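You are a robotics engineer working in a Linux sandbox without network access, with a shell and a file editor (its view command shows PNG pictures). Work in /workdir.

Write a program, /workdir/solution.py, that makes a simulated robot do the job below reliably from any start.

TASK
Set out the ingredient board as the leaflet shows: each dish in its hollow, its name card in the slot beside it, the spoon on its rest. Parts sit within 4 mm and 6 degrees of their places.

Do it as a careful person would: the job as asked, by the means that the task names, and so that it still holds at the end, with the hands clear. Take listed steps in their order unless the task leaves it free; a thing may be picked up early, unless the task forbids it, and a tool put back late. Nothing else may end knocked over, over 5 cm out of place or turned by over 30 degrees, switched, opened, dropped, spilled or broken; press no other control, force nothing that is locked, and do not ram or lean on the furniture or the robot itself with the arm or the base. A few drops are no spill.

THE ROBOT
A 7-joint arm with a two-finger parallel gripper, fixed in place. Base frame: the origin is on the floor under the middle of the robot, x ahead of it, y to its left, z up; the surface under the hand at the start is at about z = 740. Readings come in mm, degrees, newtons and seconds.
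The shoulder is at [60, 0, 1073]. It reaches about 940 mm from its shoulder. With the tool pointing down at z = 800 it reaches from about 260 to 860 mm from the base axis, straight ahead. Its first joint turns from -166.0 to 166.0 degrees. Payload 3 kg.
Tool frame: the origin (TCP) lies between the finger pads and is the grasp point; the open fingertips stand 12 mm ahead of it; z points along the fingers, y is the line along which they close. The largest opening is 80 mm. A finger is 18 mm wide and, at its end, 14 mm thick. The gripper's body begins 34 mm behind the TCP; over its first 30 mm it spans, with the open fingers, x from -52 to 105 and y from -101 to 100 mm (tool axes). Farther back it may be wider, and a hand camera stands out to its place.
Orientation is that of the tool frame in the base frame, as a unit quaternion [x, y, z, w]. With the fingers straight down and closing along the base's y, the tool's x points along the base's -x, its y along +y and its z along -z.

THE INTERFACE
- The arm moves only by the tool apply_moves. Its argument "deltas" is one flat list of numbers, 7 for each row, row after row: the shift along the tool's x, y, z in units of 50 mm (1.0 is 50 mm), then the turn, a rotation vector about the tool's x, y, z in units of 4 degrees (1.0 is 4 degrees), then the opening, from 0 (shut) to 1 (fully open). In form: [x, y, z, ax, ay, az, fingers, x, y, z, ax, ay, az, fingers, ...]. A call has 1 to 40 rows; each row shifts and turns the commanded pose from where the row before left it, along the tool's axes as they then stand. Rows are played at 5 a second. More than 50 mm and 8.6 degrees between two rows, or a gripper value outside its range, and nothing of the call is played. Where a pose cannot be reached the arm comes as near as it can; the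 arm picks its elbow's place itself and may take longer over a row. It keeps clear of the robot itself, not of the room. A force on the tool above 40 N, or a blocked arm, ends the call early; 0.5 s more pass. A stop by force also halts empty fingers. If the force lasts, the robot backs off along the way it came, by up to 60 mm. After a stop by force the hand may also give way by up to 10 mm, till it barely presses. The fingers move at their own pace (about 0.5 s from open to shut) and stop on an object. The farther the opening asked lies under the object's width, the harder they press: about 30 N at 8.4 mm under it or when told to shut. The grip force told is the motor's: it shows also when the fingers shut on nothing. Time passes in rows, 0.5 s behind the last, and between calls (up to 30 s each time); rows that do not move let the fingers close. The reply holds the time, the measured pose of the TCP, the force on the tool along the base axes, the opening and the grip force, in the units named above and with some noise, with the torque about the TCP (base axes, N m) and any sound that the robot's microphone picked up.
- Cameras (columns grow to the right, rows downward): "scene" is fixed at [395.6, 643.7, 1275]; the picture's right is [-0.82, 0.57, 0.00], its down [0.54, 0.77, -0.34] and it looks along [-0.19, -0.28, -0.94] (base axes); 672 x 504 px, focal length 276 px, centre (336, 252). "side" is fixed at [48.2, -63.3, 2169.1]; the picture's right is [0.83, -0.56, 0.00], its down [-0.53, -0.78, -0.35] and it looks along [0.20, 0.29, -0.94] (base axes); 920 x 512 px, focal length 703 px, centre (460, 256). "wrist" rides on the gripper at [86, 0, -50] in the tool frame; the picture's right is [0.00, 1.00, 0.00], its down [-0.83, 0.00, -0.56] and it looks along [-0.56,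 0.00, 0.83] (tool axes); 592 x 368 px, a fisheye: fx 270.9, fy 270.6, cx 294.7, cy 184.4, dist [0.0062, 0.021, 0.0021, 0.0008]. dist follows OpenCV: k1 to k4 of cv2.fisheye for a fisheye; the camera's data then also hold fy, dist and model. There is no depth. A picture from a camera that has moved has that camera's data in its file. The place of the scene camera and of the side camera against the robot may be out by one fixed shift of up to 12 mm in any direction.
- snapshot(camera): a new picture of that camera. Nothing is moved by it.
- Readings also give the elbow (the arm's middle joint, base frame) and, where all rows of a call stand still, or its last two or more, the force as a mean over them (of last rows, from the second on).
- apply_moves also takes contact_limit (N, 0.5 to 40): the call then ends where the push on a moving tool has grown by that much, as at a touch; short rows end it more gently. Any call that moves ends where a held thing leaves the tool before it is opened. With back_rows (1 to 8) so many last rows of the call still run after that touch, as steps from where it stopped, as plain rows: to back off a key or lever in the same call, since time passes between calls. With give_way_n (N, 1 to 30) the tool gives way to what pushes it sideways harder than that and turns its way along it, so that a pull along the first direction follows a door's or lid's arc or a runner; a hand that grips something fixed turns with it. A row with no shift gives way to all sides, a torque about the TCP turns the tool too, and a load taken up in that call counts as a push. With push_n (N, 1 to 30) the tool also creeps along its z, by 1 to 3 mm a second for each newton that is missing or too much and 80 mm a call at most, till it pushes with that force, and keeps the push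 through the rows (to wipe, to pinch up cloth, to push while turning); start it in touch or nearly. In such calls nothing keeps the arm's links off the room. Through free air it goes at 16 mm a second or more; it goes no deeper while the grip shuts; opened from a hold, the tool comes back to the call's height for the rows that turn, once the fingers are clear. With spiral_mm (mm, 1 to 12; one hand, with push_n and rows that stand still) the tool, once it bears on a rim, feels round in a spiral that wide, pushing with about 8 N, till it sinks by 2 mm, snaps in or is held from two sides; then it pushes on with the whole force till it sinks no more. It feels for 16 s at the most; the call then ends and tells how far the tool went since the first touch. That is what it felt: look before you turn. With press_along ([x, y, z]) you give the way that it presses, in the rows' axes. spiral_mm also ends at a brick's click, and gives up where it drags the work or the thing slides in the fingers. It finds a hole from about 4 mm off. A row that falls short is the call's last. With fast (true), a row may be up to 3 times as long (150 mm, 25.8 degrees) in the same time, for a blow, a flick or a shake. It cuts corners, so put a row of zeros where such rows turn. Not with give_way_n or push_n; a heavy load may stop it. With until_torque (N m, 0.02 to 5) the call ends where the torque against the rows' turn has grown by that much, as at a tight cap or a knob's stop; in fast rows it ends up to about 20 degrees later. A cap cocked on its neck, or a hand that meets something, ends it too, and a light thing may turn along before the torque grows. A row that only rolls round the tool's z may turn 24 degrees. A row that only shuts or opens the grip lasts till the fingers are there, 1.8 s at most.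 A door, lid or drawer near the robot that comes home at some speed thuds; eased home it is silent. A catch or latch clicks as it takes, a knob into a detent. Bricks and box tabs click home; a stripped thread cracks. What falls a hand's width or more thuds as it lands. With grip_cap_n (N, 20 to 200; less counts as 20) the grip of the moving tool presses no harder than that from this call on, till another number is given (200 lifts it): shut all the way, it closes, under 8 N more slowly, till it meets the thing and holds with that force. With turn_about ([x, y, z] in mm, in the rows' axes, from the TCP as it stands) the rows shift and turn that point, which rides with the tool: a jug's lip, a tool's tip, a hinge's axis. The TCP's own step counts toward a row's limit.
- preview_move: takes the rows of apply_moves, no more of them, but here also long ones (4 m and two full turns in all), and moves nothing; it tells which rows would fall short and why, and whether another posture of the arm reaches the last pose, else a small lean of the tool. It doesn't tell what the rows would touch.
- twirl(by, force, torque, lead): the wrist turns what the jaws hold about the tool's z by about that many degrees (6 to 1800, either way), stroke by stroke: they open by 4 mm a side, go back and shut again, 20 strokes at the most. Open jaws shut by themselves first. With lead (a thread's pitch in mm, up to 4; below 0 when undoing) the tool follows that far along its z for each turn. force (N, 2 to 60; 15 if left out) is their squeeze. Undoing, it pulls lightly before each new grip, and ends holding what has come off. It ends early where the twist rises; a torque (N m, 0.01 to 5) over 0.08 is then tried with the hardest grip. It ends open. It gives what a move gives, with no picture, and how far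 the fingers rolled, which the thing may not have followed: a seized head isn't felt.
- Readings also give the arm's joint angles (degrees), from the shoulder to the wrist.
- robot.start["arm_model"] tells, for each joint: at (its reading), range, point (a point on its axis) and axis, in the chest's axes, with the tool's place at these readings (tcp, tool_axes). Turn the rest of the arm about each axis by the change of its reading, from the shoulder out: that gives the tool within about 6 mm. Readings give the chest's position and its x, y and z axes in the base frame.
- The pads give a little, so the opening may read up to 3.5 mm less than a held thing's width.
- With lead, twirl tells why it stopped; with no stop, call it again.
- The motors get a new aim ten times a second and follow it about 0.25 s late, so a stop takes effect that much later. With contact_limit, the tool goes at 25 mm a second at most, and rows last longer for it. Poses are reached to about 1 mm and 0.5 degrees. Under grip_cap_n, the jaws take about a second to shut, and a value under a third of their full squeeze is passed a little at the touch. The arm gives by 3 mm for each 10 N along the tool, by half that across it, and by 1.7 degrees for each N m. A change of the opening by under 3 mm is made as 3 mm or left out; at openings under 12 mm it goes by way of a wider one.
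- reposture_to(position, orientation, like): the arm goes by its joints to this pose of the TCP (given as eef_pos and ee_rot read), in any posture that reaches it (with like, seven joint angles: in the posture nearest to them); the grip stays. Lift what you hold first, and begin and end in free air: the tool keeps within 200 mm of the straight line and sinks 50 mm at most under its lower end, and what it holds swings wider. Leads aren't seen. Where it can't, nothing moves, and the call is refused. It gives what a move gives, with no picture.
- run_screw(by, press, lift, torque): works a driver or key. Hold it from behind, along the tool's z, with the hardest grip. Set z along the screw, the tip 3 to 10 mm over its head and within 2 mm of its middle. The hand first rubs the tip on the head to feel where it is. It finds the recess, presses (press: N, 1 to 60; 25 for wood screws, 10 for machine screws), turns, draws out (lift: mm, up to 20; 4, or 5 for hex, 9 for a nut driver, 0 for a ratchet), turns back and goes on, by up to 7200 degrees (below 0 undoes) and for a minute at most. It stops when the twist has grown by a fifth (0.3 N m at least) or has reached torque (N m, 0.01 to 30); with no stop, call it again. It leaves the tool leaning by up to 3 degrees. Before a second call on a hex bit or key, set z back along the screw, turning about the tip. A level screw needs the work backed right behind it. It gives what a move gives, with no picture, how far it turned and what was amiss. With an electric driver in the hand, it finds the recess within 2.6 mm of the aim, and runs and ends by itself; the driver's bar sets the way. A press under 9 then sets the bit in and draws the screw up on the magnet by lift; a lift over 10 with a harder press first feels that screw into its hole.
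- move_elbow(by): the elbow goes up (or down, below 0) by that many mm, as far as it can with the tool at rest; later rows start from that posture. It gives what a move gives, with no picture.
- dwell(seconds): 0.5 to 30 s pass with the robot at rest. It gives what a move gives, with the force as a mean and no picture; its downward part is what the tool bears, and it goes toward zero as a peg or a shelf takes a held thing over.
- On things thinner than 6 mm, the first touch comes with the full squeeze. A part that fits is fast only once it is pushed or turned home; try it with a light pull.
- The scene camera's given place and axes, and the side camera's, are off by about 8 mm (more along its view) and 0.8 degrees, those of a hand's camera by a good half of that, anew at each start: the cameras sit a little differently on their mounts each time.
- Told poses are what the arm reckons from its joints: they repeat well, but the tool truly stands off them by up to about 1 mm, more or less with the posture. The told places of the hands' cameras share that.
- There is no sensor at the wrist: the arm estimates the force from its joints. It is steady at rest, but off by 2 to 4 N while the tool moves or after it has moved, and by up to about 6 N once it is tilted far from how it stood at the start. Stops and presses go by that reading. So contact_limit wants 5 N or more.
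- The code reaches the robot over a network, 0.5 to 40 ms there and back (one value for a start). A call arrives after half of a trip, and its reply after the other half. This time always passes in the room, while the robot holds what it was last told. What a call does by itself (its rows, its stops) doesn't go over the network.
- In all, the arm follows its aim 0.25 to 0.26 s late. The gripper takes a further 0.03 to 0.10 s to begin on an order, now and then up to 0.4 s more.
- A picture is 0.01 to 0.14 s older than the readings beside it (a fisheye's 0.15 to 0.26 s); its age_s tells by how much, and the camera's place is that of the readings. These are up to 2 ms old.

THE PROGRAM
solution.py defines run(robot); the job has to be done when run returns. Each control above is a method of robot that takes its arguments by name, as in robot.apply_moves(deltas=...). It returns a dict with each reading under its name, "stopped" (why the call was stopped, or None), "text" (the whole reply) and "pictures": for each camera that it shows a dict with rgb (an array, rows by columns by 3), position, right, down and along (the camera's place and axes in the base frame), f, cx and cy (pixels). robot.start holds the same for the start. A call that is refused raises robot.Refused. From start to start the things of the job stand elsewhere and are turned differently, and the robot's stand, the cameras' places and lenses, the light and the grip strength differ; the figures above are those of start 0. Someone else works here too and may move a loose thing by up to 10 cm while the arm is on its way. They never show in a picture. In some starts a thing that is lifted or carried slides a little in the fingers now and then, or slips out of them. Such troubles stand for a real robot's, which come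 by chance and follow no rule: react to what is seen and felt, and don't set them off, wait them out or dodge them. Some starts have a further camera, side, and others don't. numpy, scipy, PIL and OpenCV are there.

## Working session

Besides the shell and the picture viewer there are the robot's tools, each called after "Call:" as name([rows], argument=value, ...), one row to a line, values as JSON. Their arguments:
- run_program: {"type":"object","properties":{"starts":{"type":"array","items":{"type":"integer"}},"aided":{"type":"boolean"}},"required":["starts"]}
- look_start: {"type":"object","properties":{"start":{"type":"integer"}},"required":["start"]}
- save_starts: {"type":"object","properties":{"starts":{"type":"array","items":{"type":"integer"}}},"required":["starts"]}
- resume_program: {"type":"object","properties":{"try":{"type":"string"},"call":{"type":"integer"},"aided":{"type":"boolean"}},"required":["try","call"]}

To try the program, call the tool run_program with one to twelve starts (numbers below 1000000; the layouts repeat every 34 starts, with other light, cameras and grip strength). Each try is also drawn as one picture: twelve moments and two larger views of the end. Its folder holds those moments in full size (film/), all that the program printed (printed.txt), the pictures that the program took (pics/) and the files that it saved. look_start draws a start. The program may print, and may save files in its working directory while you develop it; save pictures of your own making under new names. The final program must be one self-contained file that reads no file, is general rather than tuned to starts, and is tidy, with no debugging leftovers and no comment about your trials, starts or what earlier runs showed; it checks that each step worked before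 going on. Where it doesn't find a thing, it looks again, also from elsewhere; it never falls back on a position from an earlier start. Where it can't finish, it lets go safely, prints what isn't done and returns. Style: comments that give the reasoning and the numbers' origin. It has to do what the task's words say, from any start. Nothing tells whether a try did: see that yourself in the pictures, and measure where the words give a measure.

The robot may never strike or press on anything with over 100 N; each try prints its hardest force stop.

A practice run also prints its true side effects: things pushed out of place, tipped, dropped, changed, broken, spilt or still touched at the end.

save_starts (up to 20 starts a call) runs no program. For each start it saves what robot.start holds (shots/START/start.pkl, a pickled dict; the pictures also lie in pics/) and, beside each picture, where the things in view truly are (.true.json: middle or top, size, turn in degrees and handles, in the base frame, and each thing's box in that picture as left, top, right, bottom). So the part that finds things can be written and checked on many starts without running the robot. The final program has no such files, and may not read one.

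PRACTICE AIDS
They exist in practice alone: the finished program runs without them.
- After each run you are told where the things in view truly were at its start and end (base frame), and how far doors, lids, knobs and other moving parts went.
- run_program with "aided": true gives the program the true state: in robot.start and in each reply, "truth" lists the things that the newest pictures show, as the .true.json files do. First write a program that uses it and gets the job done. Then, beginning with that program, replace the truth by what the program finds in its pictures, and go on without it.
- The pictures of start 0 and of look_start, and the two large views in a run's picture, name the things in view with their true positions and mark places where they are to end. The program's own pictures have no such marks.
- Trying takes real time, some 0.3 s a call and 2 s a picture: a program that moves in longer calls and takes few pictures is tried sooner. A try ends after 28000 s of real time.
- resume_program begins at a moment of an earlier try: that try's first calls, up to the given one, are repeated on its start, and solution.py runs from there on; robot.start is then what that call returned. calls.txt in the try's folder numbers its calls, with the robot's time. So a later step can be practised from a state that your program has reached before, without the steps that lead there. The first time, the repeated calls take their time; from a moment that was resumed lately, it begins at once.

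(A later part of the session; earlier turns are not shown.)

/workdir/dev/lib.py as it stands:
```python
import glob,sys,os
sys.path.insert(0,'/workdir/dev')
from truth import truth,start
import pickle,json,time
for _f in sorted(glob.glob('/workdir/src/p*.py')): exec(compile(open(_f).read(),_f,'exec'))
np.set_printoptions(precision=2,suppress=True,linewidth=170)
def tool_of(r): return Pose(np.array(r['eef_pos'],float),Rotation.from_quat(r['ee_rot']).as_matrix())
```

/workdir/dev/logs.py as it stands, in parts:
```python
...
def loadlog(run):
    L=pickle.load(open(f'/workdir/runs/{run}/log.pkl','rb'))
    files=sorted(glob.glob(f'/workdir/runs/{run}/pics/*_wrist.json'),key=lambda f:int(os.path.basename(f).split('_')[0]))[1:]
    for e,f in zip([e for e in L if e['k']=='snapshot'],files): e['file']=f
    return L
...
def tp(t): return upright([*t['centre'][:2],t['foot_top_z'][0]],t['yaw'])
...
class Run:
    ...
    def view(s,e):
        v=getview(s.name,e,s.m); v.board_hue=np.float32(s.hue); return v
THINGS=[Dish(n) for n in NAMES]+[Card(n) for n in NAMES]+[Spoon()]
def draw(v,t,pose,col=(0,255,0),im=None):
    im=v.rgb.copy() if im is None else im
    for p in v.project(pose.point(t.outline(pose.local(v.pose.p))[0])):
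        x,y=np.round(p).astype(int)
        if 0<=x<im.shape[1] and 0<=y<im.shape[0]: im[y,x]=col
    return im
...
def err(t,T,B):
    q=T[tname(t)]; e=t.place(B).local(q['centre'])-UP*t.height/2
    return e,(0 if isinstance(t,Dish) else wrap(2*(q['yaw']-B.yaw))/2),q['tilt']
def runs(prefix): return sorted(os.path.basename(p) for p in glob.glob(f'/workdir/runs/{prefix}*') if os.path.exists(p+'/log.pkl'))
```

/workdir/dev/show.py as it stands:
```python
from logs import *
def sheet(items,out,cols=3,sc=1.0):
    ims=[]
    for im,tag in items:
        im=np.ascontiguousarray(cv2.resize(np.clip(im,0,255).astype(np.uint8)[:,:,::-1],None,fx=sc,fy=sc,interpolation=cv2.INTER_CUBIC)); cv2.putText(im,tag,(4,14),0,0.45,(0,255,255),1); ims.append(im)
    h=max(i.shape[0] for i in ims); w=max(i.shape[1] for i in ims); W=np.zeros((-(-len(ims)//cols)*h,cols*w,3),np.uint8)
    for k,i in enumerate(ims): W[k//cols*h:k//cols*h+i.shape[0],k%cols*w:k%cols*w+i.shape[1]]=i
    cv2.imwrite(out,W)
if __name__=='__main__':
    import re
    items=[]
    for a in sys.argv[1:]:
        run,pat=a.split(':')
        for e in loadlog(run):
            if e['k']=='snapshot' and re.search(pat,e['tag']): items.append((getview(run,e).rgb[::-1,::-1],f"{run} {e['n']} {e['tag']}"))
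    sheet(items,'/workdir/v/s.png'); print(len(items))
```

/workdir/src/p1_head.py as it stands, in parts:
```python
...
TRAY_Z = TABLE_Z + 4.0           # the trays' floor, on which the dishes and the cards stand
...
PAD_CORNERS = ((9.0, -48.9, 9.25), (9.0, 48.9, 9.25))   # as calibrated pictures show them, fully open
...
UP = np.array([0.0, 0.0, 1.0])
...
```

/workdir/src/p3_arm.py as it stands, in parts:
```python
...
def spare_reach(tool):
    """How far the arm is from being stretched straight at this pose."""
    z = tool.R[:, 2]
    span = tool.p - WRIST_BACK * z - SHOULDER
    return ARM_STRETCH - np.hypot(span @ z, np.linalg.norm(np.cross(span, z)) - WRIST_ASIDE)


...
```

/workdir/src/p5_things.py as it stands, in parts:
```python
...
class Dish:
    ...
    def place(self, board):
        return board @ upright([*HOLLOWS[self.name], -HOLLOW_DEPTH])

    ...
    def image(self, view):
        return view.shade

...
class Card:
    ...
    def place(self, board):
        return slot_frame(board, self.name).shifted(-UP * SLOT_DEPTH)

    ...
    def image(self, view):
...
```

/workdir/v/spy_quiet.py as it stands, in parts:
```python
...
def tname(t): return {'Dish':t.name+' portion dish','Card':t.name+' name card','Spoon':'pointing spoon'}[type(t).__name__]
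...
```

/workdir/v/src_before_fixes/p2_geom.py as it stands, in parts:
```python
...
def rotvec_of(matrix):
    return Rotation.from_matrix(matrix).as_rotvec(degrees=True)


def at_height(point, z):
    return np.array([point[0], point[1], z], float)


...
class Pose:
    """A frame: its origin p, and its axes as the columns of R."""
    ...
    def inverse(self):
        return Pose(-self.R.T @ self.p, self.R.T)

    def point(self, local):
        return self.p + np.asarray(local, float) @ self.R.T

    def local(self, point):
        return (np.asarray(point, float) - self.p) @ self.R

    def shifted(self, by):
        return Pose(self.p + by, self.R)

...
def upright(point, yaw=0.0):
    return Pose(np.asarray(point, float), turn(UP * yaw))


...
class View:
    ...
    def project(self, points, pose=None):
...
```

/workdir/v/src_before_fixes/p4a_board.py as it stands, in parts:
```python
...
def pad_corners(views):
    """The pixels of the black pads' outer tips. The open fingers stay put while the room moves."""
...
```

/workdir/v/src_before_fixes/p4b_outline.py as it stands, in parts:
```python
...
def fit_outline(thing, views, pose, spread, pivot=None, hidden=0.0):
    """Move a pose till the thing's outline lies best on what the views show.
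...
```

Call:
run_program(starts=[40,41,11], aided=true)

```text
start 40: the program ran to its end; ended at 1204 s after 861 calls; force stops 0; side effects: none; picture: runs/017_start40/film.png
truly, at the start (base frame, mm): ingredient board middle [604.0, 15.0, 756.0], turned -89.0 degrees; pointing spoon middle [531.0, 322.0, 754.0], turned 3.0 degrees; potato portion dish middle [677.0, 484.0, 771.0], turned 176.0 degrees; potato name card middle [528.0, -277.0, 765.0], turned -90.0 degrees; tomato portion dish middle [600.0, -405.0, 765.0], turned -90.0 degrees; tomato name card middle [712.0, -277.0, 765.0], turned -90.0 degrees; chilli portion dish middle [755.0, 336.0, 765.0], turned -87.0 degrees; chilli name card middle [620.0, -277.0, 765.0], turned -90.0 degrees; ginger portion dish middle [477.0, -378.0, 765.0], turned 123.0 degrees; ginger name card middle [482.0, -277.0, 765.0], turned -90.0 degrees; onion portion dish middle [648.0, 333.0, 765.0], turned -87.0 degrees; onion name card middle [758.0, -277.0, 765.0], turned -90.0 degrees; fenugreek portion dish middle [728.0, -405.0, 771.0], turned -90.0 degrees; fenugreek name card middle [666.0, -277.0, 765.0], turned -90.0 degrees; carrot portion dish middle [488.0, 432.0, 771.0], turned -19.0 degrees; carrot name card middle [574.0, -277.0, 765.0], turned -90.0 degrees
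truly, at the end (base frame, mm): ingredient board middle [604.0, 15.0, 756.0], turned -89.0 degrees; pointing spoon middle [462.0, -142.0, 768.0], turned -89.0 degrees; potato portion dish middle [664.0, 16.0, 775.0], turned 177.0 degrees; potato name card middle [750.0, 18.0, 769.0], turned -89.0 degrees; tomato portion dish middle [689.0, 142.0, 769.0], turned -89.0 degrees; tomato name card middle [747.0, 143.0, 769.0], turned -89.0 degrees; chilli portion dish middle [695.0, -108.0, 769.0], turned -57.0 degrees; chilli name card middle [750.0, -108.0, 769.0], turned -89.0 degrees; ginger portion dish middle [597.0, 179.0, 769.0], turned 124.0 degrees; ginger name card middle [533.0, 188.0, 769.0], turned -89.0 degrees; onion portion dish middle [605.0, -151.0, 769.0], turned -88.0 degrees; onion name card middle [541.0, -161.0, 769.0], turned -89.0 degrees; fenugreek portion dish middle [537.0, 81.0, 775.0], turned -92.0 degrees; fenugreek name card middle [457.0, 67.0, 769.0], turned -89.0 degrees; carrot portion dish middle [540.0, -56.0, 775.0], turned 1.0 degrees; carrot name card middle [457.0, -39.0, 769.0], turned -89.0 degrees
card [0.0, 0.0, -13.0] tilt 7 w 0.0
  ~~ slide 699 inspect/straighten potato card [0.0, -1.0, 80.0] tilt 0 w 0.0
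LEAN potato -1 pitch 0 touch True 1.6 4.1 [(8, 5.9), (8, 7.0), (0, -2.3)]
  ~~ slide 719 inspect/straighten chilli card [0.0, -1.0, -68.0] tilt 8 w 0.0
  ~~ slide 720 inspect/straighten chilli card [0.0, 1.0, -14.0] tilt 7 w 0.0
  ~~ slide 723 inspect/straighten chilli card [-0.0, 3.0, 80.0] tilt 8 w 0.0
  ~~ slide 731 inspect/straighten chilli card [1.0, 1.0, -67.0] tilt 8 w 0.0
  ~~ slide 732 inspect/straighten chilli card [0.0, 1.0, -13.0] tilt 7 w 0.0
  ~~ slide 735 inspect/straighten chilli card [-0.0, 3.0, 80.0] tilt 8 w 0.0
  ~~ slide 743 inspect/straighten chilli card [1.0, 1.0, -68.0] tilt 8 w 0.0
  ~~ slide 744 inspect/straighten chilli card [-0.0, 1.0, -13.0] tilt 7 w 0.0
  ~~ slide 747 inspect/straighten chilli card [1.0, 1.0, 81.0] tilt 8 w 0.0
LEAN chilli -1 pitch 0 touch True 1.8 3.6 [(8, 7.0), (8, 6.5), (8, 6.6), (8, 6.4), (0, 0.1), 'it does not sit well in its place']
  ~~ slide 767 inspect/straighten ginger card [1.0, 0.0, -67.0] tilt 8 w 0.0
  ~~ slide 768 inspect/straighten ginger card [0.0, 1.0, -14.0] tilt 7 w 0.0
  ~~ slide 771 inspect/straighten ginger card [-1.0, 2.0, 81.0] tilt 8 w 0.0
LEAN ginger -1 pitch 0 touch True 1.2 2.4 [(8, -4.9), (8, -4.3)]
  ~~ slide 791 inspect/straighten onion card [0.0, 0.0, -69.0] tilt 8 w 0.0
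  ~~ slide 792 inspect/straighten onion card [-0.0, 1.0, -14.0] tilt 8 w 0.0
  ~~ slide 795 inspect/straighten onion card [0.0, -0.0, 81.0] tilt 0 w 0.0
LEAN onion -1 pitch 0 touch True 1.5 3.1 [(8, 8.5), (0, 0.7)]
  ~~ slide 815 inspect/straighten fenugreek card [0.0, -1.0, -68.0] tilt 8 w 0.0
  ~~ slide 816 inspect/straighten fenugreek card [0.0, -1.0, -14.0] tilt 9 w 0.0
  ~~ slide 819 inspect/straighten fenugreek card [0.0, -3.0, 81.0] tilt 8 w 0.0
  ~~ slide 827 inspect/straighten fenugreek card [0.0, -0.0, -67.0] tilt 8 w 0.0
  ~~ slide 828 inspect/straighten fenugreek card [0.0, -1.0, -15.0] tilt 9 w 0.0
  ~~ slide 831 inspect/straighten fenugreek card [-1.0, 0.0, 81.0] tilt 0 w 0.0
LEAN fenugreek -1 pitch 0 touch True 1.3 4.1 [(8, 9.4), (8, 9.6), (0, 0.9)]
  ~~ slide 851 inspect/straighten carrot card [-0.0, 0.0, -69.0] tilt 8 w 0.0
  ~~ slide 852 inspect/straighten carrot card [-1.0, 0.0, -13.0] tilt 8 w 0.0
  ~~ slide 855 inspect/straighten carrot card [1.0, 1.0, 81.0] tilt 8 w 0.0
LEAN carrot -1 pitch 0 touch True 1.2 2.3 [(8, -6.7), (8, -3.2)]
The board is set out.
calls 861 clock 1203.7

start 41: the program ran to its end; ended at 741 s after 531 calls; force stops 0; side effects: none; picture: runs/017_start41/film.png
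truly, at the start (base frame, mm): ingredient board middle [511.0, 402.0, 756.0], turned -48.0 degrees; pointing spoon middle [241.0, 569.0, 754.0], turned 44.0 degrees; potato portion dish middle [253.0, 782.0, 771.0], turned -10.0 degrees; potato name card middle [675.0, 142.0, 765.0], turned -45.0 degrees; tomato portion dish middle [822.0, 81.0, 765.0], turned 124.0 degrees; tomato name card middle [805.0, 272.0, 765.0], turned -45.0 degrees; chilli portion dish middle [400.0, 728.0, 765.0], turned -46.0 degrees; chilli name card middle [740.0, 207.0, 765.0], turned -45.0 degrees; ginger portion dish middle [740.0, 26.0, 765.0], turned -45.0 degrees; ginger name card middle [643.0, 110.0, 765.0], turned -45.0 degrees; onion portion dish middle [322.0, 654.0, 765.0], turned -46.0 degrees; onion name card middle [838.0, 305.0, 765.0], turned -45.0 degrees; fenugreek portion dish middle [907.0, 193.0, 771.0], turned -45.0 degrees; fenugreek name card middle [773.0, 240.0, 765.0], turned -45.0 degrees; carrot portion dish middle [128.0, 650.0, 771.0], turned 33.0 degrees; carrot name card middle [708.0, 175.0, 765.0], turned -45.0 degrees
truly, at the end (base frame, mm): ingredient board middle [511.0, 402.0, 756.0], turned -48.0 degrees; pointing spoon middle [502.0, 191.0, 768.0], turned -48.0 degrees; potato portion dish middle [555.0, 442.0, 775.0], turned -11.0 degrees; potato name card middle [619.0, 498.0, 769.0], turned -48.0 degrees; tomato portion dish middle [493.0, 552.0, 769.0], turned 124.0 degrees; tomato name card middle [536.0, 592.0, 769.0], turned -48.0 degrees; chilli portion dish middle [659.0, 366.0, 769.0], turned -57.0 degrees; chilli name card middle [702.0, 404.0, 769.0], turned -48.0 degrees; ginger portion dish middle [398.0, 522.0, 769.0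], turned -45.0 degrees; ginger name card middle [346.0, 488.0, 769.0], turned -48.0 degrees; onion portion dish middle [618.0, 276.0, 769.0], turned -45.0 degrees; onion name card middle [579.0, 227.0, 769.0], turned 132.0 degrees; fenugreek portion dish middle [416.0, 409.0, 775.0], turned -45.0 degrees; fenugreek name card middle [365.0, 345.0, 769.0], turned 131.0 degrees; carrot portion dish middle [508.0, 305.0, 775.0], turned 31.0 degrees; carrot name card middle [437.0, 269.0, 769.0], turned -48.0 degrees
  ~~ slide 66 set_out/put/carry chilli dish [-0.0, -1.0, 4.0] tilt 1 w 4.3
  !! 79 set_out/take ginger dish | ginger portion dish [740.0, 26.0, 765.0] -45.0 -> [808.0, 50.0, 765.0] -49.0 tilt 0
ginger dish: it is not where it was
  >> 83 set_out/search ginger dish
  ~~ slide 261 set_out/put/carry potato card [-1.0, 0.0, 3.0] tilt 0 w 2.2
  >> 263 set_out/put/insert/grip_afresh potato card
  ~~ slide 390 set_out/inspect/straighten carrot card [0.0, 0.0, -68.0] tilt 8 w 0.0
  ~~ slide 391 set_out/inspect/straighten carrot card [-0.0, 1.0, -16.0] tilt 9 w 0.0
  ~~ slide 394 set_out/inspect/straighten carrot card [-0.0, -2.0, 81.0] tilt 8 w 0.0
  ~~ slide 402 set_out/inspect/straighten carrot card [1.0, -0.0, -68.0] tilt 8 w 0.0
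  ~~ slide 403 set_out/inspect/straighten carrot card [0.0, 1.0, -15.0] tilt 9 w 0.0
  ~~ slide 406 set_out/inspect/straighten carrot card [-0.0, -2.0, 82.0] tilt 8 w 0.0
  ~~ slide 414 set_out/inspect/straighten carrot card [-0.0, 0.0, -68.0] tilt 8 w 0.0
  ~~ slide 415 set_out/inspect/straighten carrot card [-0.0, 0.0, -15.0] tilt 8 w 0.0
  ~~ slide 418 set_out/inspect/straighten carrot card [0.0, -4.0, 82.0] tilt 8 w 0.0
carrot card: it does not sit well in its place
carrot card: a finger met something on the way down
carrot card: a finger met something on the way down
carrot card: a finger met something on the way down
carrot card: a finger met something on the way down
carrot card: a finger met something on the way down
carrot card: a finger met something on the way down
carrot card: a finger met something on the way down
Stopped: row 6 steps farther than a row can; nothing moved
Not in place: carrot card
calls 530 clock 740.5

start 11: the program ran to its end; ended at 1162 s after 821 calls; force stops 0; side effects: none; picture: runs/017_start11/film.png
truly, at the start (base frame, mm): ingredient board middle [576.0, 392.0, 756.0], turned -42.0 degrees; pointing spoon middle [270.0, 523.0, 754.0], turned 43.0 degrees; potato portion dish middle [270.0, 729.0, 771.0], turned 54.0 degrees; potato name card middle [711.0, 107.0, 765.0], turned -45.0 degrees; tomato portion dish middle [852.0, 67.0, 765.0], turned -45.0 degrees; tomato name card middle [841.0, 237.0, 765.0], turned -45.0 degrees; chilli portion dish middle [466.0, 685.0, 765.0], turned 131.0 degrees; chilli name card middle [776.0, 172.0, 765.0], turned -45.0 degrees; ginger portion dish middle [757.0, 13.0, 765.0], turned 116.0 degrees; ginger name card middle [678.0, 74.0, 765.0], turned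 -45.0 degrees; onion portion dish middle [353.0, 608.0, 765.0], turned -47.0 degrees; onion name card middle [873.0, 269.0, 765.0], turned -45.0 degrees; fenugreek portion dish middle [943.0, 158.0, 771.0], turned -45.0 degrees; fenugreek name card middle [808.0, 204.0, 765.0], turned -45.0 degrees; carrot portion dish middle [160.0, 590.0, 771.0], turned 115.0 degrees; carrot name card middle [743.0, 139.0, 765.0], turned -45.0 degrees
truly, at the end (base frame, mm): ingredient board middle [576.0, 392.0, 756.0], turned -42.0 degrees; pointing spoon middle [589.0, 183.0, 768.0], turned -43.0 degrees; potato portion dish middle [616.0, 436.0, 775.0], turned 54.0 degrees; potato name card middle [675.0, 498.0, 769.0], turned -42.0 degrees; tomato portion dish middle [542.0, 540.0, 769.0], turned -46.0 degrees; tomato name card middle [582.0, 583.0, 769.0], turned 138.0 degrees; chilli portion dish middle [727.0, 371.0, 769.0], turned 120.0 degrees; chilli name card middle [767.0, 417.0, 769.0], turned -42.0 degrees; ginger portion dish middle [452.0, 500.0, 769.0], turned 114.0 degrees; ginger name card middle [403.0, 461.0, 769.0], turned 138.0 degrees; onion portion dish middle [696.0, 278.0, 769.0], turned -47.0 degrees; onion name card middle [660.0, 226.0, 769.0], turned 138.0 degrees; fenugreek portion dish middle [480.0, 390.0, 775.0], turned -44.0 degrees; fenugreek name card middle [437.0, 321.0, 769.0], turned -42.0 degrees; carrot portion dish middle [582.0, 297.0, 775.0], turned 115.0 degrees; carrot name card middle [513.0, 252.0, 769.0], turned -42.0 degrees
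t/straighten carrot card [-0.0, 1.0, -14.0] tilt 8 w 0.0
  ~~ slide 644 inspect/straighten carrot card [-0.0, 1.0, 81.0] tilt 8 w 0.0
LEAN carrot 1 pitch 0 touch True 0.7 2.4 [(7, 7.2), (8, 8.6), (8, 5.6), (8, 8.6), (0, -2.2), 'it does not sit well in its place']
  ~~ slide 664 inspect/straighten tomato card [-0.0, -0.0, -69.0] tilt 8 w 0.0
  ~~ slide 665 inspect/straighten tomato card [1.0, 1.0, -14.0] tilt 7 w 0.0
  ~~ slide 668 inspect/straighten tomato card [0.0, 3.0, 81.0] tilt 8 w 0.0
  ~~ slide 676 inspect/straighten tomato card [1.0, 1.0, -69.0] tilt 8 w 0.0
  ~~ slide 677 inspect/straighten tomato card [-1.0, -0.0, -14.0] tilt 7 w 0.0
  ~~ slide 680 inspect/straighten tomato card [0.0, 1.0, 82.0] tilt 8 w 0.0
  ~~ slide 688 inspect/straighten tomato card [0.0, 0.0, -67.0] tilt 8 w 0.0
  ~~ slide 689 inspect/straighten tomato card [-1.0, 1.0, -15.0] tilt 7 w 0.0
  ~~ slide 692 inspect/straighten tomato card [0.0, 0.0, 82.0] tilt 0 w 0.0
LEAN tomato -1 pitch 10 touch True 0.3 2.3 [(8, 8.5), (8, 8.5), (8, 8.6), (0, 0.3)]
  ~~ slide 712 inspect/straighten potato card [11.0, -0.0, -65.0] tilt 8 w 0.0
  ~~ slide 713 inspect/straighten potato card [1.0, 0.0, -15.0] tilt 7 w 0.0
  ~~ slide 716 inspect/straighten potato card [-13.0, -1.0, 79.0] tilt 0 w 0.0
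LEAN potato -1 pitch 10 touch True 0.3 3.7 [(8, 8.6), (0, 1.3)]
  ~~ slide 736 inspect/straighten chilli card [1.0, -1.0, -9.0] tilt 8 w 0.0
LEAN chilli -1 pitch 30 touch True 0.4 2.5 [(8, -7.8), 'the arm could not reach a pose']
  ~~ slide 751 inspect/straighten ginger card [-0.0, -0.0, -68.0] tilt 8 w 0.0
  ~~ slide 752 inspect/straighten ginger card [0.0, 0.0, -14.0] tilt 8 w 0.0
  ~~ slide 755 inspect/straighten ginger card [0.0, -1.0, 81.0] tilt 0 w 0.0
LEAN ginger -1 pitch 0 touch True 0.4 3.0 [(8, -8.2), (0, 1.6)]
LEAN onion -1 pitch 0 touch True 0.3 1.9 [(0, 1.5)]
LEAN fenugreek -1 pitch 0 touch True 0.3 1.6 [(0, 0.9)]
  ~~ slide 799 inspect/straighten carrot card [-0.0, 1.0, -68.0] tilt 8 w 0.0
  ~~ slide 800 inspect/straighten carrot card [-0.0, -0.0, -15.0] tilt 7 w 0.0
  ~~ slide 803 inspect/straighten carrot card [1.0, 2.0, 82.0] tilt 8 w 0.0
  ~~ slide 811 inspect/straighten carrot card [1.0, 1.0, -68.0] tilt 8 w 0.0
  ~~ slide 812 inspect/straighten carrot card [-0.0, -0.0, -14.0] tilt 8 w 0.0
  ~~ slide 815 inspect/straighten carrot card [-1.0, -1.0, 82.0] tilt 0 w 0.0
LEAN carrot -1 pitch 0 touch True 0.3 1.1 [(8, -8.3), (8, -5.6), (0, 1.4)]
The board is set out.
calls 821 clock 1161.6
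```

```bash
cd /workdir; for s in 40 11; do grep -v "straighten" runs/017_start$s/printed.txt | cut -c1-170; done; cd dev; cat > e13.py <<'E'
from logs import *
run,a,b,name=sys.argv[1],int(sys.argv[2]),int(sys.argv[3]),sys.argv[4]
L=loadlog(run); B=[Pose(*e['board']) for e in L if 'board' in e][0]; t=[t for t in THINGS if t.label==name][0]
for e in L[a-1:b]:
    x,y,tl=err(t,e['T'],B); o=t.place(B).inverse()@tool_of(e)
    print(e['n'],e['k'][:5],e['tag'][-28:-5],x.round(1),'t',tl,'tcp',o.p.round(1),'w',e['gripper_width'],e['force'],bool(e['stopped']))
E
python e13.py 017_start41 376 406 "carrot card"; python e13.py 017_start41 526 530 "carrot card"
```

```text
  ~~ slide 87 set_out/put/carry ginger dish [-1.0, -1.0, 3.0] tilt 0 w 4.2
  >> 253 set_out/put/insert/grip_afresh potato card
  >> 295 set_out/put/insert/grip_afresh ginger card
  !! 340 set_out/take onion card | fenugreek name card [669.0, -277.0, 765.0] -90.0 -> [673.0, -277.0, 765.0] -90.0 tilt 6
  !! 340 set_out/take onion card | carrot name card [577.0, -277.0, 765.0] -90.0 -> [580.0, -277.0, 765.0] -90.0 tilt 5
  !! 366 set_out/take fenugreek card | carrot name card [580.0, -277.0, 765.0] -90.0 -> [583.0, -276.0, 765.0] -91.0 tilt 0
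--- lean tests at 441
LEAN tomato 1 pitch 0 touch True 1.8 2.2 [(5, 6.7), (8, 9.3), (8, 9.6), (8, 9.7), (0, -0.1), 'it does not sit well in its place']
LEAN potato 1 pitch 0 touch True 2.1 1.9 [(6, 7.1), (0, 1.8)]
LEAN chilli 1 pitch 0 touch True 1.9 2.4 [(5, 6.4), (0, 0.7)]
LEAN ginger 1 pitch 0 touch True 1.4 2.2 [(8, 3.1)]
LEAN onion 1 pitch 0 touch True 1.6 2.3 [(7, 6.7), (8, 7.3), (8, 7.5), (0, -1.6)]
LEAN fenugreek 1 pitch 0 touch True 1.3 4.0 [(8, 4.6), (8, 6.0), (8, 5.9), (0, -2.1)]
LEAN carrot 1 pitch 0 touch True 1.4 3.0 [(6, 3.4)]
LEAN tomato -1 pitch 0 touch True 1.8 4.0 [(0, -2.0)]
LEAN potato -1 pitch 0 touch True 1.6 4.1 [(8, 5.9), (8, 7.0), (0, -2.3)]
LEAN chilli -1 pitch 0 touch True 1.8 3.6 [(8, 7.0), (8, 6.5), (8, 6.6), (8, 6.4), (0, 0.1), 'it does not sit well in its place']
LEAN ginger -1 pitch 0 touch True 1.2 2.4 [(8, -4.9), (8, -4.3)]
LEAN onion -1 pitch 0 touch True 1.5 3.1 [(8, 8.5), (0, 0.7)]
LEAN fenugreek -1 pitch 0 touch True 1.3 4.1 [(8, 9.4), (8, 9.6), (0, 0.9)]
LEAN carrot -1 pitch 0 touch True 1.2 2.3 [(8, -6.7), (8, -3.2)]
The board is set out.
calls 861 clock 1203.7
--- lean tests at 395
LEAN tomato 1 pitch 10 touch True 0.1 2.2 [(7, 6.2), (0, -1.3)]
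LEAN potato 1 pitch 10 touch True 0.3 3.2 [(8, 7.5), (0, -2.0)]
LEAN chilli 1 pitch 30 touch True 0.2 4.2 [(5, 5.5), 'the arm could not reach a pose']
LEAN ginger 1 pitch 0 touch True 0.5 1.9 [(8, 7.9), (8, 8.3), (8, 8.1), (8, 8.4), (0, 0.0), 'it does not sit well in its place']
LEAN onion 1 pitch 0 touch True 0.6 1.6 [(8, 8.4), (8, 8.0), (8, 8.5), (8, 8.3), (0, -0.2), 'it does not sit well in its place']
LEAN fenugreek 1 pitch 0 touch True 0.7 3.1 [(8, 7.3), (8, 7.9), (8, 8.1), (8, 7.8), (0, 0.3), 'it does not sit well in its place']
LEAN carrot 1 pitch 0 touch True 0.7 2.4 [(7, 7.2), (8, 8.6), (8, 5.6), (8, 8.6), (0, -2.2), 'it does not sit well in its place']
LEAN tomato -1 pitch 10 touch True 0.3 2.3 [(8, 8.5), (8, 8.5), (8, 8.6), (0, 0.3)]
LEAN potato -1 pitch 10 touch True 0.3 3.7 [(8, 8.6), (0, 1.3)]
LEAN chilli -1 pitch 30 touch True 0.4 2.5 [(8, -7.8), 'the arm could not reach a pose']
LEAN ginger -1 pitch 0 touch True 0.4 3.0 [(8, -8.2), (0, 1.6)]
LEAN onion -1 pitch 0 touch True 0.3 1.9 [(0, 1.5)]
LEAN fenugreek -1 pitch 0 touch True 0.3 1.6 [(0, 0.9)]
LEAN carrot -1 pitch 0 touch True 0.3 1.1 [(8, -8.3), (8, -5.6), (0, 1.4)]
The board is set out.
calls 821 clock 1161.6
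376 snaps et_out/put/carry carrot [ -0.1 -14.9  98.3] t 0 tcp [-12.  -15.  138.2] w 2.3 [-1.3, 1.3, 0.0] False
377 apply t_out/put/insert carrot [-0.2 -1.4 45.3] t 0 tcp [-11.6  -1.4  84.6] w 2.3 [-1.5, 0.3, -0.3] False
378 apply t_out/put/insert carrot [ 0.4 -0.7 16.3] t 0 tcp [-11.3  -0.6  55.7] w 2.3 [0.7, 0.2, -0.3] False
379 apply t_out/put/insert carrot [ 0.4 -0.7  5.3] t 0 tcp [-11.7  -0.4  45.2] w 2.3 [-2.1, -0.2, 0.0] False
380 apply set_out/put carrot [ 0.4 -0.7  0.3] t 0 tcp [-11.7  -0.4  45.3] w 4.7 [-2.2, -0.2, 0.1] False
381 apply set_out/put carrot [0.3 0.8 0.3] t 3 tcp [-11.7  -0.4  45.2] w 7.4 [-2.2, -0.2, 0.1] False
382 apply set_out/put carrot [0.3 2.2 0.3] t 8 tcp [-11.4  -0.6 137.1] w 7.4 [-0.7, 0.7, 0.2] False
383 apply set_out/inspect carrot [0.3 2.2 0.3] t 8 tcp [-11.4  -0.6 137.1] w 40.3 [-0.7, 0.7, 0.2] False
384 dwell set_out/inspect carrot [0.3 2.2 0.3] t 8 tcp [-11.4  -0.6 137.1] w 40.3 [-0.7, 0.7, 0.2] False
385 snaps set_out/inspect carrot [0.3 2.2 0.3] t 8 tcp [-11.4  -0.6 137.1] w 40.3 [-0.7, 0.7, 0.2] False
386 apply set_out/inspect carrot [0.3 2.2 0.3] t 8 tcp [-11.2 -60.3 136.8] w 40.3 [-1.0, 0.6, -1.5] False
387 dwell set_out/inspect carrot [0.3 2.2 0.3] t 8 tcp [-11.4 -60.1 136.8] w 40.3 [-1.0, 0.7, -1.5] False
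388 snaps set_out/inspect carrot [0.3 2.2 0.3] t 8 tcp [-11.4 -60.1 136.8] w 40.3 [-1.0, 0.7, -1.5] False
389 apply spect/straighten carrot [0.3 2.2 0.3] t 8 tcp [  0.   -1.4 136.9] w 0.0 [-0.4, -0.3, -0.2] False
390 apply spect/straighten carrot [0.3 2.2 0.3] t 8 tcp [-0.3 -1.1 69.2] w 0.0 [-0.8, 0.2, 0.2] False
391 apply spect/straighten carrot [0.3 2.2 0.3] t 9 tcp [-0.3 -0.3 53.6] w 0.0 [-1.9, -0.8, 3.0] True
392 apply spect/straighten carrot [0.3 2.2 0.3] t 8 tcp [-0.4 -0.6 53.3] w 0.0 [-0.8, -1.1, 3.7] False
393 apply spect/straighten carrot [0.3 0.8 0.3] t 2 tcp [-0.3 -4.6 54. ] w 0.0 [0.0, 1.1, 5.9] False
394 apply spect/straighten carrot [0.3 2.2 0.3] t 8 tcp [ -0.3  -4.5 135.5] w 0.0 [-0.8, -0.3, -0.2] False
395 apply set_out/inspect carrot [0.3 2.2 0.3] t 8 tcp [ -0.3  -4.5 135.5] w 40.0 [-0.9, -0.3, -0.2] False
396 dwell set_out/inspect carrot [0.3 2.2 0.3] t 8 tcp [ -0.3  -4.5 135.5] w 40.0 [-0.8, -0.2, -0.2] False
397 snaps set_out/inspect carrot [0.3 2.2 0.3] t 8 tcp [ -0.3  -4.5 135.5] w 40.0 [-0.8, -0.2, -0.2] False
398 apply set_out/inspect carrot [0.3 2.2 0.3] t 8 tcp [ -0.4 -64.5 136.1] w 40.0 [-0.2, 1.0, -0.8] False
399 dwell set_out/inspect carrot [0.3 2.2 0.3] t 8 tcp [ -0.3 -64.4 136. ] w 40.0 [-0.2, 1.0, -0.8] False
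400 snaps set_out/inspect carrot [0.3 2.2 0.3] t 8 tcp [ -0.3 -64.4 136. ] w 40.0 [-0.2, 1.0, -0.8] False
401 apply spect/straighten carrot [0.3 2.2 0.3] t 8 tcp [  0.3  -1.2 136.3] w 0.0 [-1.0, 0.4, -0.9] False
402 apply spect/straighten carrot [0.3 2.2 0.3] t 8 tcp [-0.4 -1.6 68.7] w 0.0 [-0.7, 0.0, -0.6] False
403 apply spect/straighten carrot [0.3 2.2 0.3] t 9 tcp [-0.4 -0.7 53.7] w 0.0 [-1.5, -0.8, 1.1] True
404 apply spect/straighten carrot [0.3 2.2 0.3] t 8 tcp [-0.2 -0.9 53.3] w 0.0 [-2.1, 0.9, 3.5] False
405 apply spect/straighten carrot [0.3 0.8 0.3] t 2 tcp [-0.2 -5.  53.8] w 0.0 [0.8, 0.5, 4.8] False
406 apply spect/straighten carrot [0.3 2.2 0.3] t 8 tcp [ -0.2  -5.9 135.4] w 0.0 [-0.4, -0.3, -1.3] False
526 apply set_out/take carrot [-0.5  2.8  0.3] t 8 tcp [-13.9   6.3  66.8] w 18.2 [-1.7, 1.4, 3.2] True
527 apply set_out/let_go carrot [-0.5  2.8  0.3] t 8 tcp [-13.3   5.3 136.1] w 18.4 [-2.0, 1.3, -0.8] False
528 apply set_out/take carrot [-0.5  2.8  0.3] t 8 tcp [-11.3 -58.2 136.6] w 18.4 [-0.2, 0.2, 0.0] False
529 dwell set_out/take carrot [-0.5  2.8  0.3] t 8 tcp [-11.3 -57.9 136.7] w 18.4 [-0.2, 0.3, -0.1] False
530 snaps set_out/take carrot [-0.5  2.8  0.3] t 8 tcp [-11.3 -57.9 136.7] w 18.4 [-0.2, 0.3, -0.1] False
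```

```bash
cd /workdir/dev && cat > e14.py <<'E'
from show import *
# pairs of inspection views of cards, with true tilt and side
def pairs(run):
    R=Run(run); out=[]; S=R.snaps
    for a,b in zip(S,S[1:]):
        if a['tag'].split(' ')[0].endswith('inspect') and a['tag'].endswith('card') and b['tag']==a['tag'] and b['n']==a['n']+3:
            t=[t for t in THINGS if a['tag'].endswith(t.label)][0]; x,y,tl=err(t,a['T'],R.B)
            if abs(x[2])<3 and abs(x[0])<4: out.append((R,t,a,b,tl*np.sign(x[1]),x))
    return out
def crop(v,p,t=None,pose=None,h=45):
    im=v.rgb; u=v.project(p).round().astype(int); im=np.pad(im,((h,h),(h,h),(0,0))); return im[u[1]:u[1]+2*h,u[0]:u[0]+2*h]
if __name__=='__main__':
    items=[]
    for R,t,a,b,tl,x in pairs(sys.argv[1]):
        if t.name in sys.argv[2]:
            place=t.place(R.B); V=[R.view(a),R.view(b)]; s=fit_outline(t,V,place,t.seated,place.shifted(UP*t.pivot),t.hidden); off=place.inverse()@s.pose
            print(a['n'],t.name,tl,x.round(1),'fit',off.p.round(1),rotvec_of(off.R).round(1),round(s.support,2))
            for v in V:
                u=v.project(place.point(UP*28)).round().astype(int); c=lambda im:np.pad(im,((60,60),(60,60),(0,0)))[u[1]:u[1]+120,u[0]+20:u[0]+100]
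                items+=[(c(draw(v,t,s.pose)),f"{a['n']} {tl}"),(c(np.repeat(t.image(v)[...,None]*255,3,2)),'')]
    sheet(items[:24],'/workdir/v/s.png',cols=8,sc=2.5)
E
python e14.py 017_start40 ginger,carrot; python e13.py 017_start11 735 738 "chilli card"; python e13.py 017_start40 328 341 "onion card" | cut -c1-150; python -c "
from logs import *
L=loadlog('017_start11')
for e in L[735:738]: print(e['n'],spare_reach(tool_of(e)),e['text'][-420:-100])"
```

```text
327 ginger 0.0 [1.2 0.2 0.3] fit [ 0.1 -0.   0.7] [-3.3 -0.9  0.9] 0.66
405 carrot -0.0 [ 1.4 -0.2  0.3] fit [ 0.6 -0.2  0. ] [-2.5 -0.3  0.3] 0.76
546 ginger -8.0 [ 1.2 -1.8  0.3] fit [-0.6  0.4 -0.2] [ 3.1 -0.3  2.2] 0.55
654 carrot -6.0 [ 1.3 -2.2  0.3] fit [-0.   0.5 -0.8] [ 3.4 -0.6  1.2] 0.66
762 ginger -8.0 [ 1.2 -1.8  0.3] fit [0.7 0.6 0.8] [ 4.9 -0.7 -0. ] 0.51
774 ginger -8.0 [ 1.2 -1.8  0.3] fit [-0.   0.6 -0.4] [ 4.3 -0.6  0.8] 0.47
846 carrot -8.0 [ 1.3 -3.2  0.3] fit [1.5 0.8 0.9] [ 6.7 -0.5 -0.3] 0.68
858 carrot -8.0 [ 1.3 -3.2  0.3] fit [-1.   0.5 -2.2] [ 3.1 -1.2  1.8] 0.49
735 apply spect/straighten chilli [-0.9  2.6  0.3] t 8 tcp [ -6.  -11.  136.9] w 0.0 [-1.0, 0.5, -0.6] False
736 apply spect/straighten chilli [-0.9  2.6  0.3] t 8 tcp [ -4.7 -10.2 128.1] w 0.0 [-0.7, 1.1, 0.4] False
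737 apply  [-0.9  2.6  0.3] t 8 tcp [ -5.8 -11.4 137. ] w 0.0 [0.0, 0.8, -1.0] False
738 apply  [-0.9  2.6  0.3] t 8 tcp [-300.1 -214.7  137.1] w 0.0 [0.2, 0.9, 0.0] False
328 apply set_out/inspect ginger [122.5 215.   -3.7] t 0 tcp [-351.8  -58.5  136.8] w 40.1 [1.4, 0.0, -1.3] False
329 dwell set_out/inspect ginger [122.5 215.   -3.7] t 0 tcp [-351.7  -58.4  136.8] w 40.1 [1.5, 0.1, -1.3] False
330 snaps set_out/inspect ginger [122.5 215.   -3.7] t 0 tcp [-351.7  -58.4  136.8] w 40.1 [1.5, 0.1, -1.3] False
331 apply set_out/take onion [122.5 215.   -3.7] t 0 tcp [119.2 154.1 136.4] w 18.1 [-0.2, 1.1, -0.5] False
332 dwell set_out/take onion [122.5 215.   -3.7] t 0 tcp [119.  154.2 136.6] w 18.1 [-0.2, 1.0, -0.6] False
333 snaps set_out/take onion [122.5 215.   -3.7] t 0 tcp [119.  154.2 136.6] w 18.1 [-0.2, 1.0, -0.6] False
334 apply set_out/take onion [122.5 215.   -3.7] t 0 tcp [120.5 218.6  84. ] w 18.1 [-1.3, 1.8, -0.4] False
335 apply set_out/take onion [122.5 215.   -3.7] t 0 tcp [120.4 217.4  63.6] w 18.1 [-0.1, 0.7, 0.6] False
336 dwell set_out/take onion [122.5 215.   -3.7] t 0 tcp [120.4 217.4  63.6] w 18.1 [0.0, 0.6, 0.6] False
337 snaps set_out/take onion [122.5 215.   -3.7] t 0 tcp [120.4 217.4  63.6] w 18.1 [0.0, 0.6, 0.6] False
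338 apply set_out/take onion [122.5 215.   -3.7] t 0 tcp [120.8 217.8  58.2] w 18.1 [0.9, 0.2, 0.8] False
339 apply set_out/take onion [122.5 215.   -3.7] t 0 tcp [120.8 218.4  33.8] w 18.1 [0.0, -0.7, 1.6] False
340 apply set_out/take onion [122.5 217.   -3.7] t 0 tcp [120.9 218.4  33.3] w 2.6 [0.3, -0.3, 2.0] False
341 apply set_out/take onion [122.5 218.   99.3] t 0 tcp [120.5 218.5 136.1] w 2.5 [0.5, 0.2, -1.8] False
736 0.11858111862818532  [-0.4, -0.28, -0.02]
gripper_width: 0.0
gripper_force: 30.8
joint angles: [30.5, 76.2, 0.3, 23.8, -0.3, 79.9, 73.0]
elbow: [341.0, 166.0, 1068.1]
out of reach, approached as far as the arm can: row 2 (row 2: the arm is stretched; short by 9.0 mm and 0.0 degrees)
joints allow a turn about the tool's z of: [50.0, -280.0
737 1.094513242459925 clock: 1043.5
eef_pos: [754.0, 410.0, 884.7]
ee_rot: [0.362, 0.932, 0.0, 0.0]
force: [0.0, 0.8, -1.0]
torque: [-0.31, 0.06, -0.1]
gripper_width: 0.0
gripper_force: 31.0
joint angles: [30.4, 70.4, 0.6, 33.1, -0.6, 76.4, 73.2]
elbow: [340.0, 165.0, 1101.0]
joints allow a turn about the tool's z of: [50.0, -290.0
738 237.05988270401906 clock: 1049.3
eef_pos: [399.6, 458.4, 884.8]
ee_rot: [0.932, -0.363, 0.001, -0.001]
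force: [0.2, 0.9, 0.0]
torque: [-0.31, 0.0, 0.21]
gripper_width: 0.0
gripper_force: 30.8
joint angles: [15.4, 24.5, 38.5, 122.2, -23.5, 40.5, -68.0]
elbow: [228.9, 100.1, 1334.0]
joints allow a turn about the tool's z of: [200.0, -160.0
```

View /workdir/v/s.png

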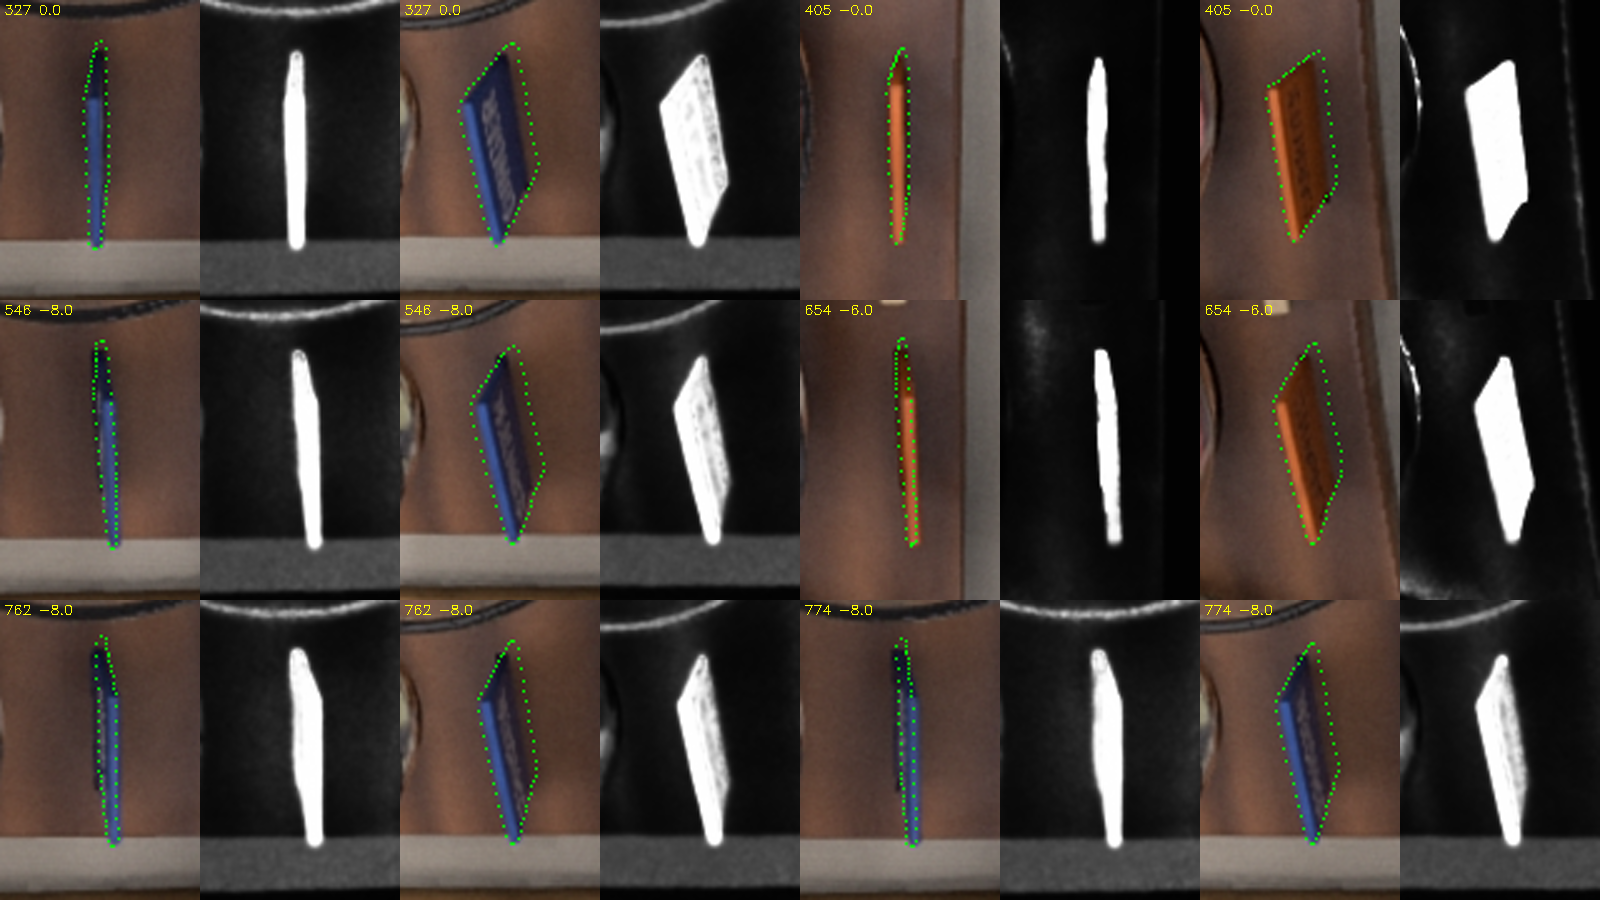

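```bash
cd /workdir/dev && cat > e15.py <<'E'
from show import *
def one(run):
    R=Run(run); out=[]; items=[]
    for t in THINGS[7:14]:
        E=[e for e in R.snaps if e['tag']=='set_out/take '+t.label][:2]
        if len(E)<2: continue
        V=[R.view(e) for e in E]; T=tp(E[1]['T'][tname(t)]); T=upright(at_height(T.p,TRAY_Z),T.yaw)
        s=np.sign(T.R[:,1]@V[1].tool.R[:,1]); row=[]
        for W in (V[:1],V[1:],V):
            f=fit_outline(t,W,T,t.standing,T.shifted(UP*5),t.hidden); row.append(s*T.local(f.pose.p)[1])
        G=[e for e in R.L if e['tag']=='set_out/take '+t.label and e['n']>E[1]['n']][:3]
        a,b=G[1],G[2]; row+=[s*T.local(tool_of(a).p)[1], s*T.local(b['T'][tname(t)]['centre'])[1]]
        out.append(row); items.append((draw(V[1],t,f.pose)[110:330,195:395],run[4:]+t.name))
    return np.array(out),items
if __name__=='__main__':
    for run in [r for a in sys.argv[1:] for r in runs(a)]:
        a,items=one(run); print(run,'aslant/near/joint/tool/moved mean',a.mean(0),'sd',a.std(0))
        if run=='017_start40': sheet(items,'/workdir/v/s.png',cols=4,sc=2); print(a)
E
python e15.py 014 017
```

```text
014_start34 aslant/near/joint/tool/moved mean [0.82 0.41 0.45 0.89 0.4 ] sd [0.48 0.28 0.27 0.55 0.51]
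014_start35 aslant/near/joint/tool/moved mean [1.01 0.38 0.48 0.59 0.4 ] sd [0.32 0.24 0.21 0.25 0.52]
014_start36 aslant/near/joint/tool/moved mean [-0.35 -0.97 -0.9  -0.51 -0.3 ] sd [0.4  0.28 0.24 0.32 0.35]
014_start37 aslant/near/joint/tool/moved mean [ 0.72  0.24  0.27 -0.4  -0.3 ] sd [0.48 0.2  0.14 0.47 0.35]
014_start38 aslant/near/joint/tool/moved mean [0.95 0.54 0.6  1.75 1.01] sd [0.36 0.25 0.25 0.25 0.35]
014_start39 aslant/near/joint/tool/moved mean [0.81 0.47 0.5  0.56 0.1 ] sd [0.41 0.19 0.2  0.37 0.25]
014_start40 aslant/near/joint/tool/moved mean [-1.72 -2.34 -2.21 -1.97 -0.86] sd [0.54 0.23 0.32 0.52 0.35]
014_start41 aslant/near/joint/tool/moved mean [ 1.12  0.55  0.64  0.53 -0.  ] sd [0.53 0.33 0.38 1.06 0.65]
017_start11 aslant/near/joint/tool/moved mean [0.6  0.29 0.38 0.87 0.3 ] sd [0.52 0.29 0.37 1.35 0.91]
017_start40 aslant/near/joint/tool/moved mean [-2.15 -2.38 -2.35 -2.36 -1.29] sd [0.66 0.6  0.57 0.65 0.7 ]
[[-1.97 -2.32 -2.27 -2.3  -1.  ]
 [-1.92 -2.46 -2.39 -2.7  -2.  ]
 [-0.9  -1.77 -1.57 -1.5  -1.  ]
 [-2.48 -2.11 -2.27 -2.2  -1.  ]
 [-2.29 -2.69 -2.58 -3.4  -2.  ]
 [-3.28 -3.62 -3.52 -2.9  -2.  ]
 [-2.18 -1.69 -1.88 -1.54 -0.  ]]
017_start41 aslant/near/joint/tool/moved mean [0.8  0.41 0.48 0.54 0.3 ] sd [0.48 0.21 0.15 0.9  0.35]
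```

View /workdir/v/s.png

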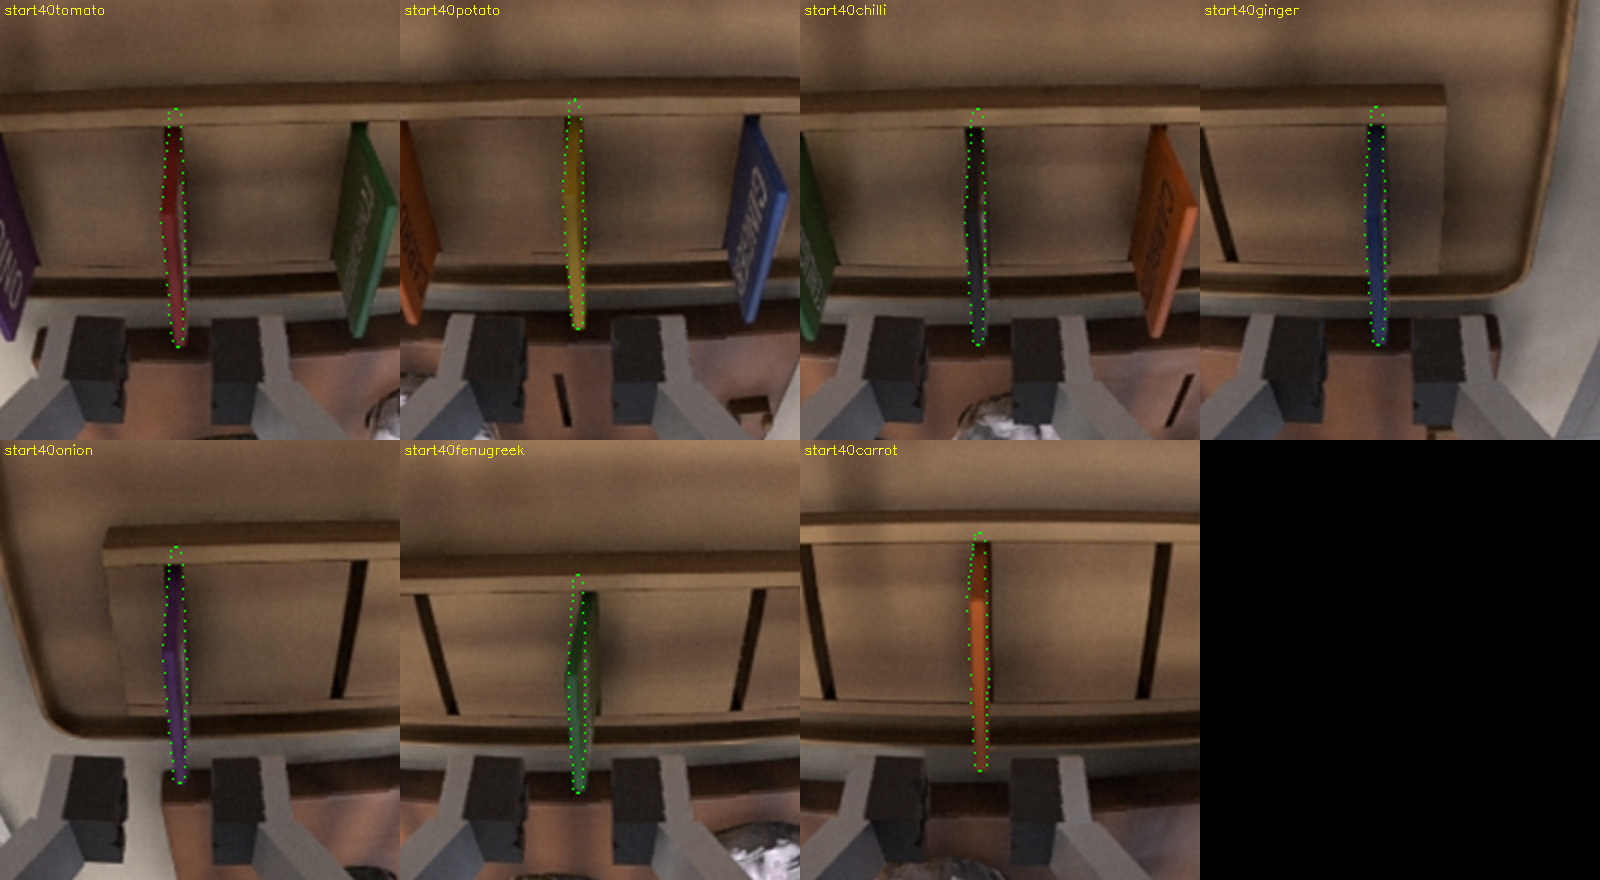

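```bash
cd /workdir/dev && cat > e16.py <<'E'
from show import *
items=[]
for run in ('017_start40','017_start41','014_start36'):
    R=Run(run); V=[R.view(e) for e in R.snaps[:6]]; pads=pad_corners(V); v=V[0]
    print(run,R.m.round(2),'width',[x.opening for x in V],'found',pads.round(1).tolist(),'model',v.project(v.tool.point(PAD_CORNERS)).round(1).tolist())
    e=[e for e in R.snaps if e['tag']=='set_out/take tomato card'][1]; w=R.view(e)
    for u,op in ((v,80),(w,w.opening)):
        im=cv2.resize(u.rgb[230:368,150:440],None,fx=2.7,fy=2.7,interpolation=cv2.INTER_CUBIC)*1.6
        for s in (-1,1):
            for y in (op/2,op/2+8.9):
                p=(u.project(u.tool.point([9,s*y,9.25]))-[150,230]+0.5)*2.7-0.5; cv2.circle(im,tuple(p.round().astype(int)),2,(0,255,0),-1)
        items.append((im,run))
sheet(items,'/workdir/v/s.png',cols=2)
E
python e16.py
```

```text
017_start40 [  5.64  -3.28 -10.65  -0.38   0.27  -0.01] width [80.0, 80.0, 80.0, 80.0, 80.0, 80.0] found [[163.3, 262.6], [397.9, 264.4]] model [[163.3, 262.6], [397.8, 264.2]]
017_start41 [ 1.19  1.8  -0.14 -0.45 -0.21  0.01] width [79.9, 79.9, 79.9, 79.9, 79.9, 79.9] found [[164.8, 257.3], [423.3, 257.8]] model [[164.8, 257.3], [423.3, 257.8]]
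014_start36 [ 0.1   0.24 -5.49 -0.56  0.31  0.37] width [80.0, 80.0, 80.0, 80.0, 80.0, 80.0] found [[169.2, 257.9], [416.2, 256.3]] model [[169.2, 257.9], [416.2, 256.3]]
```

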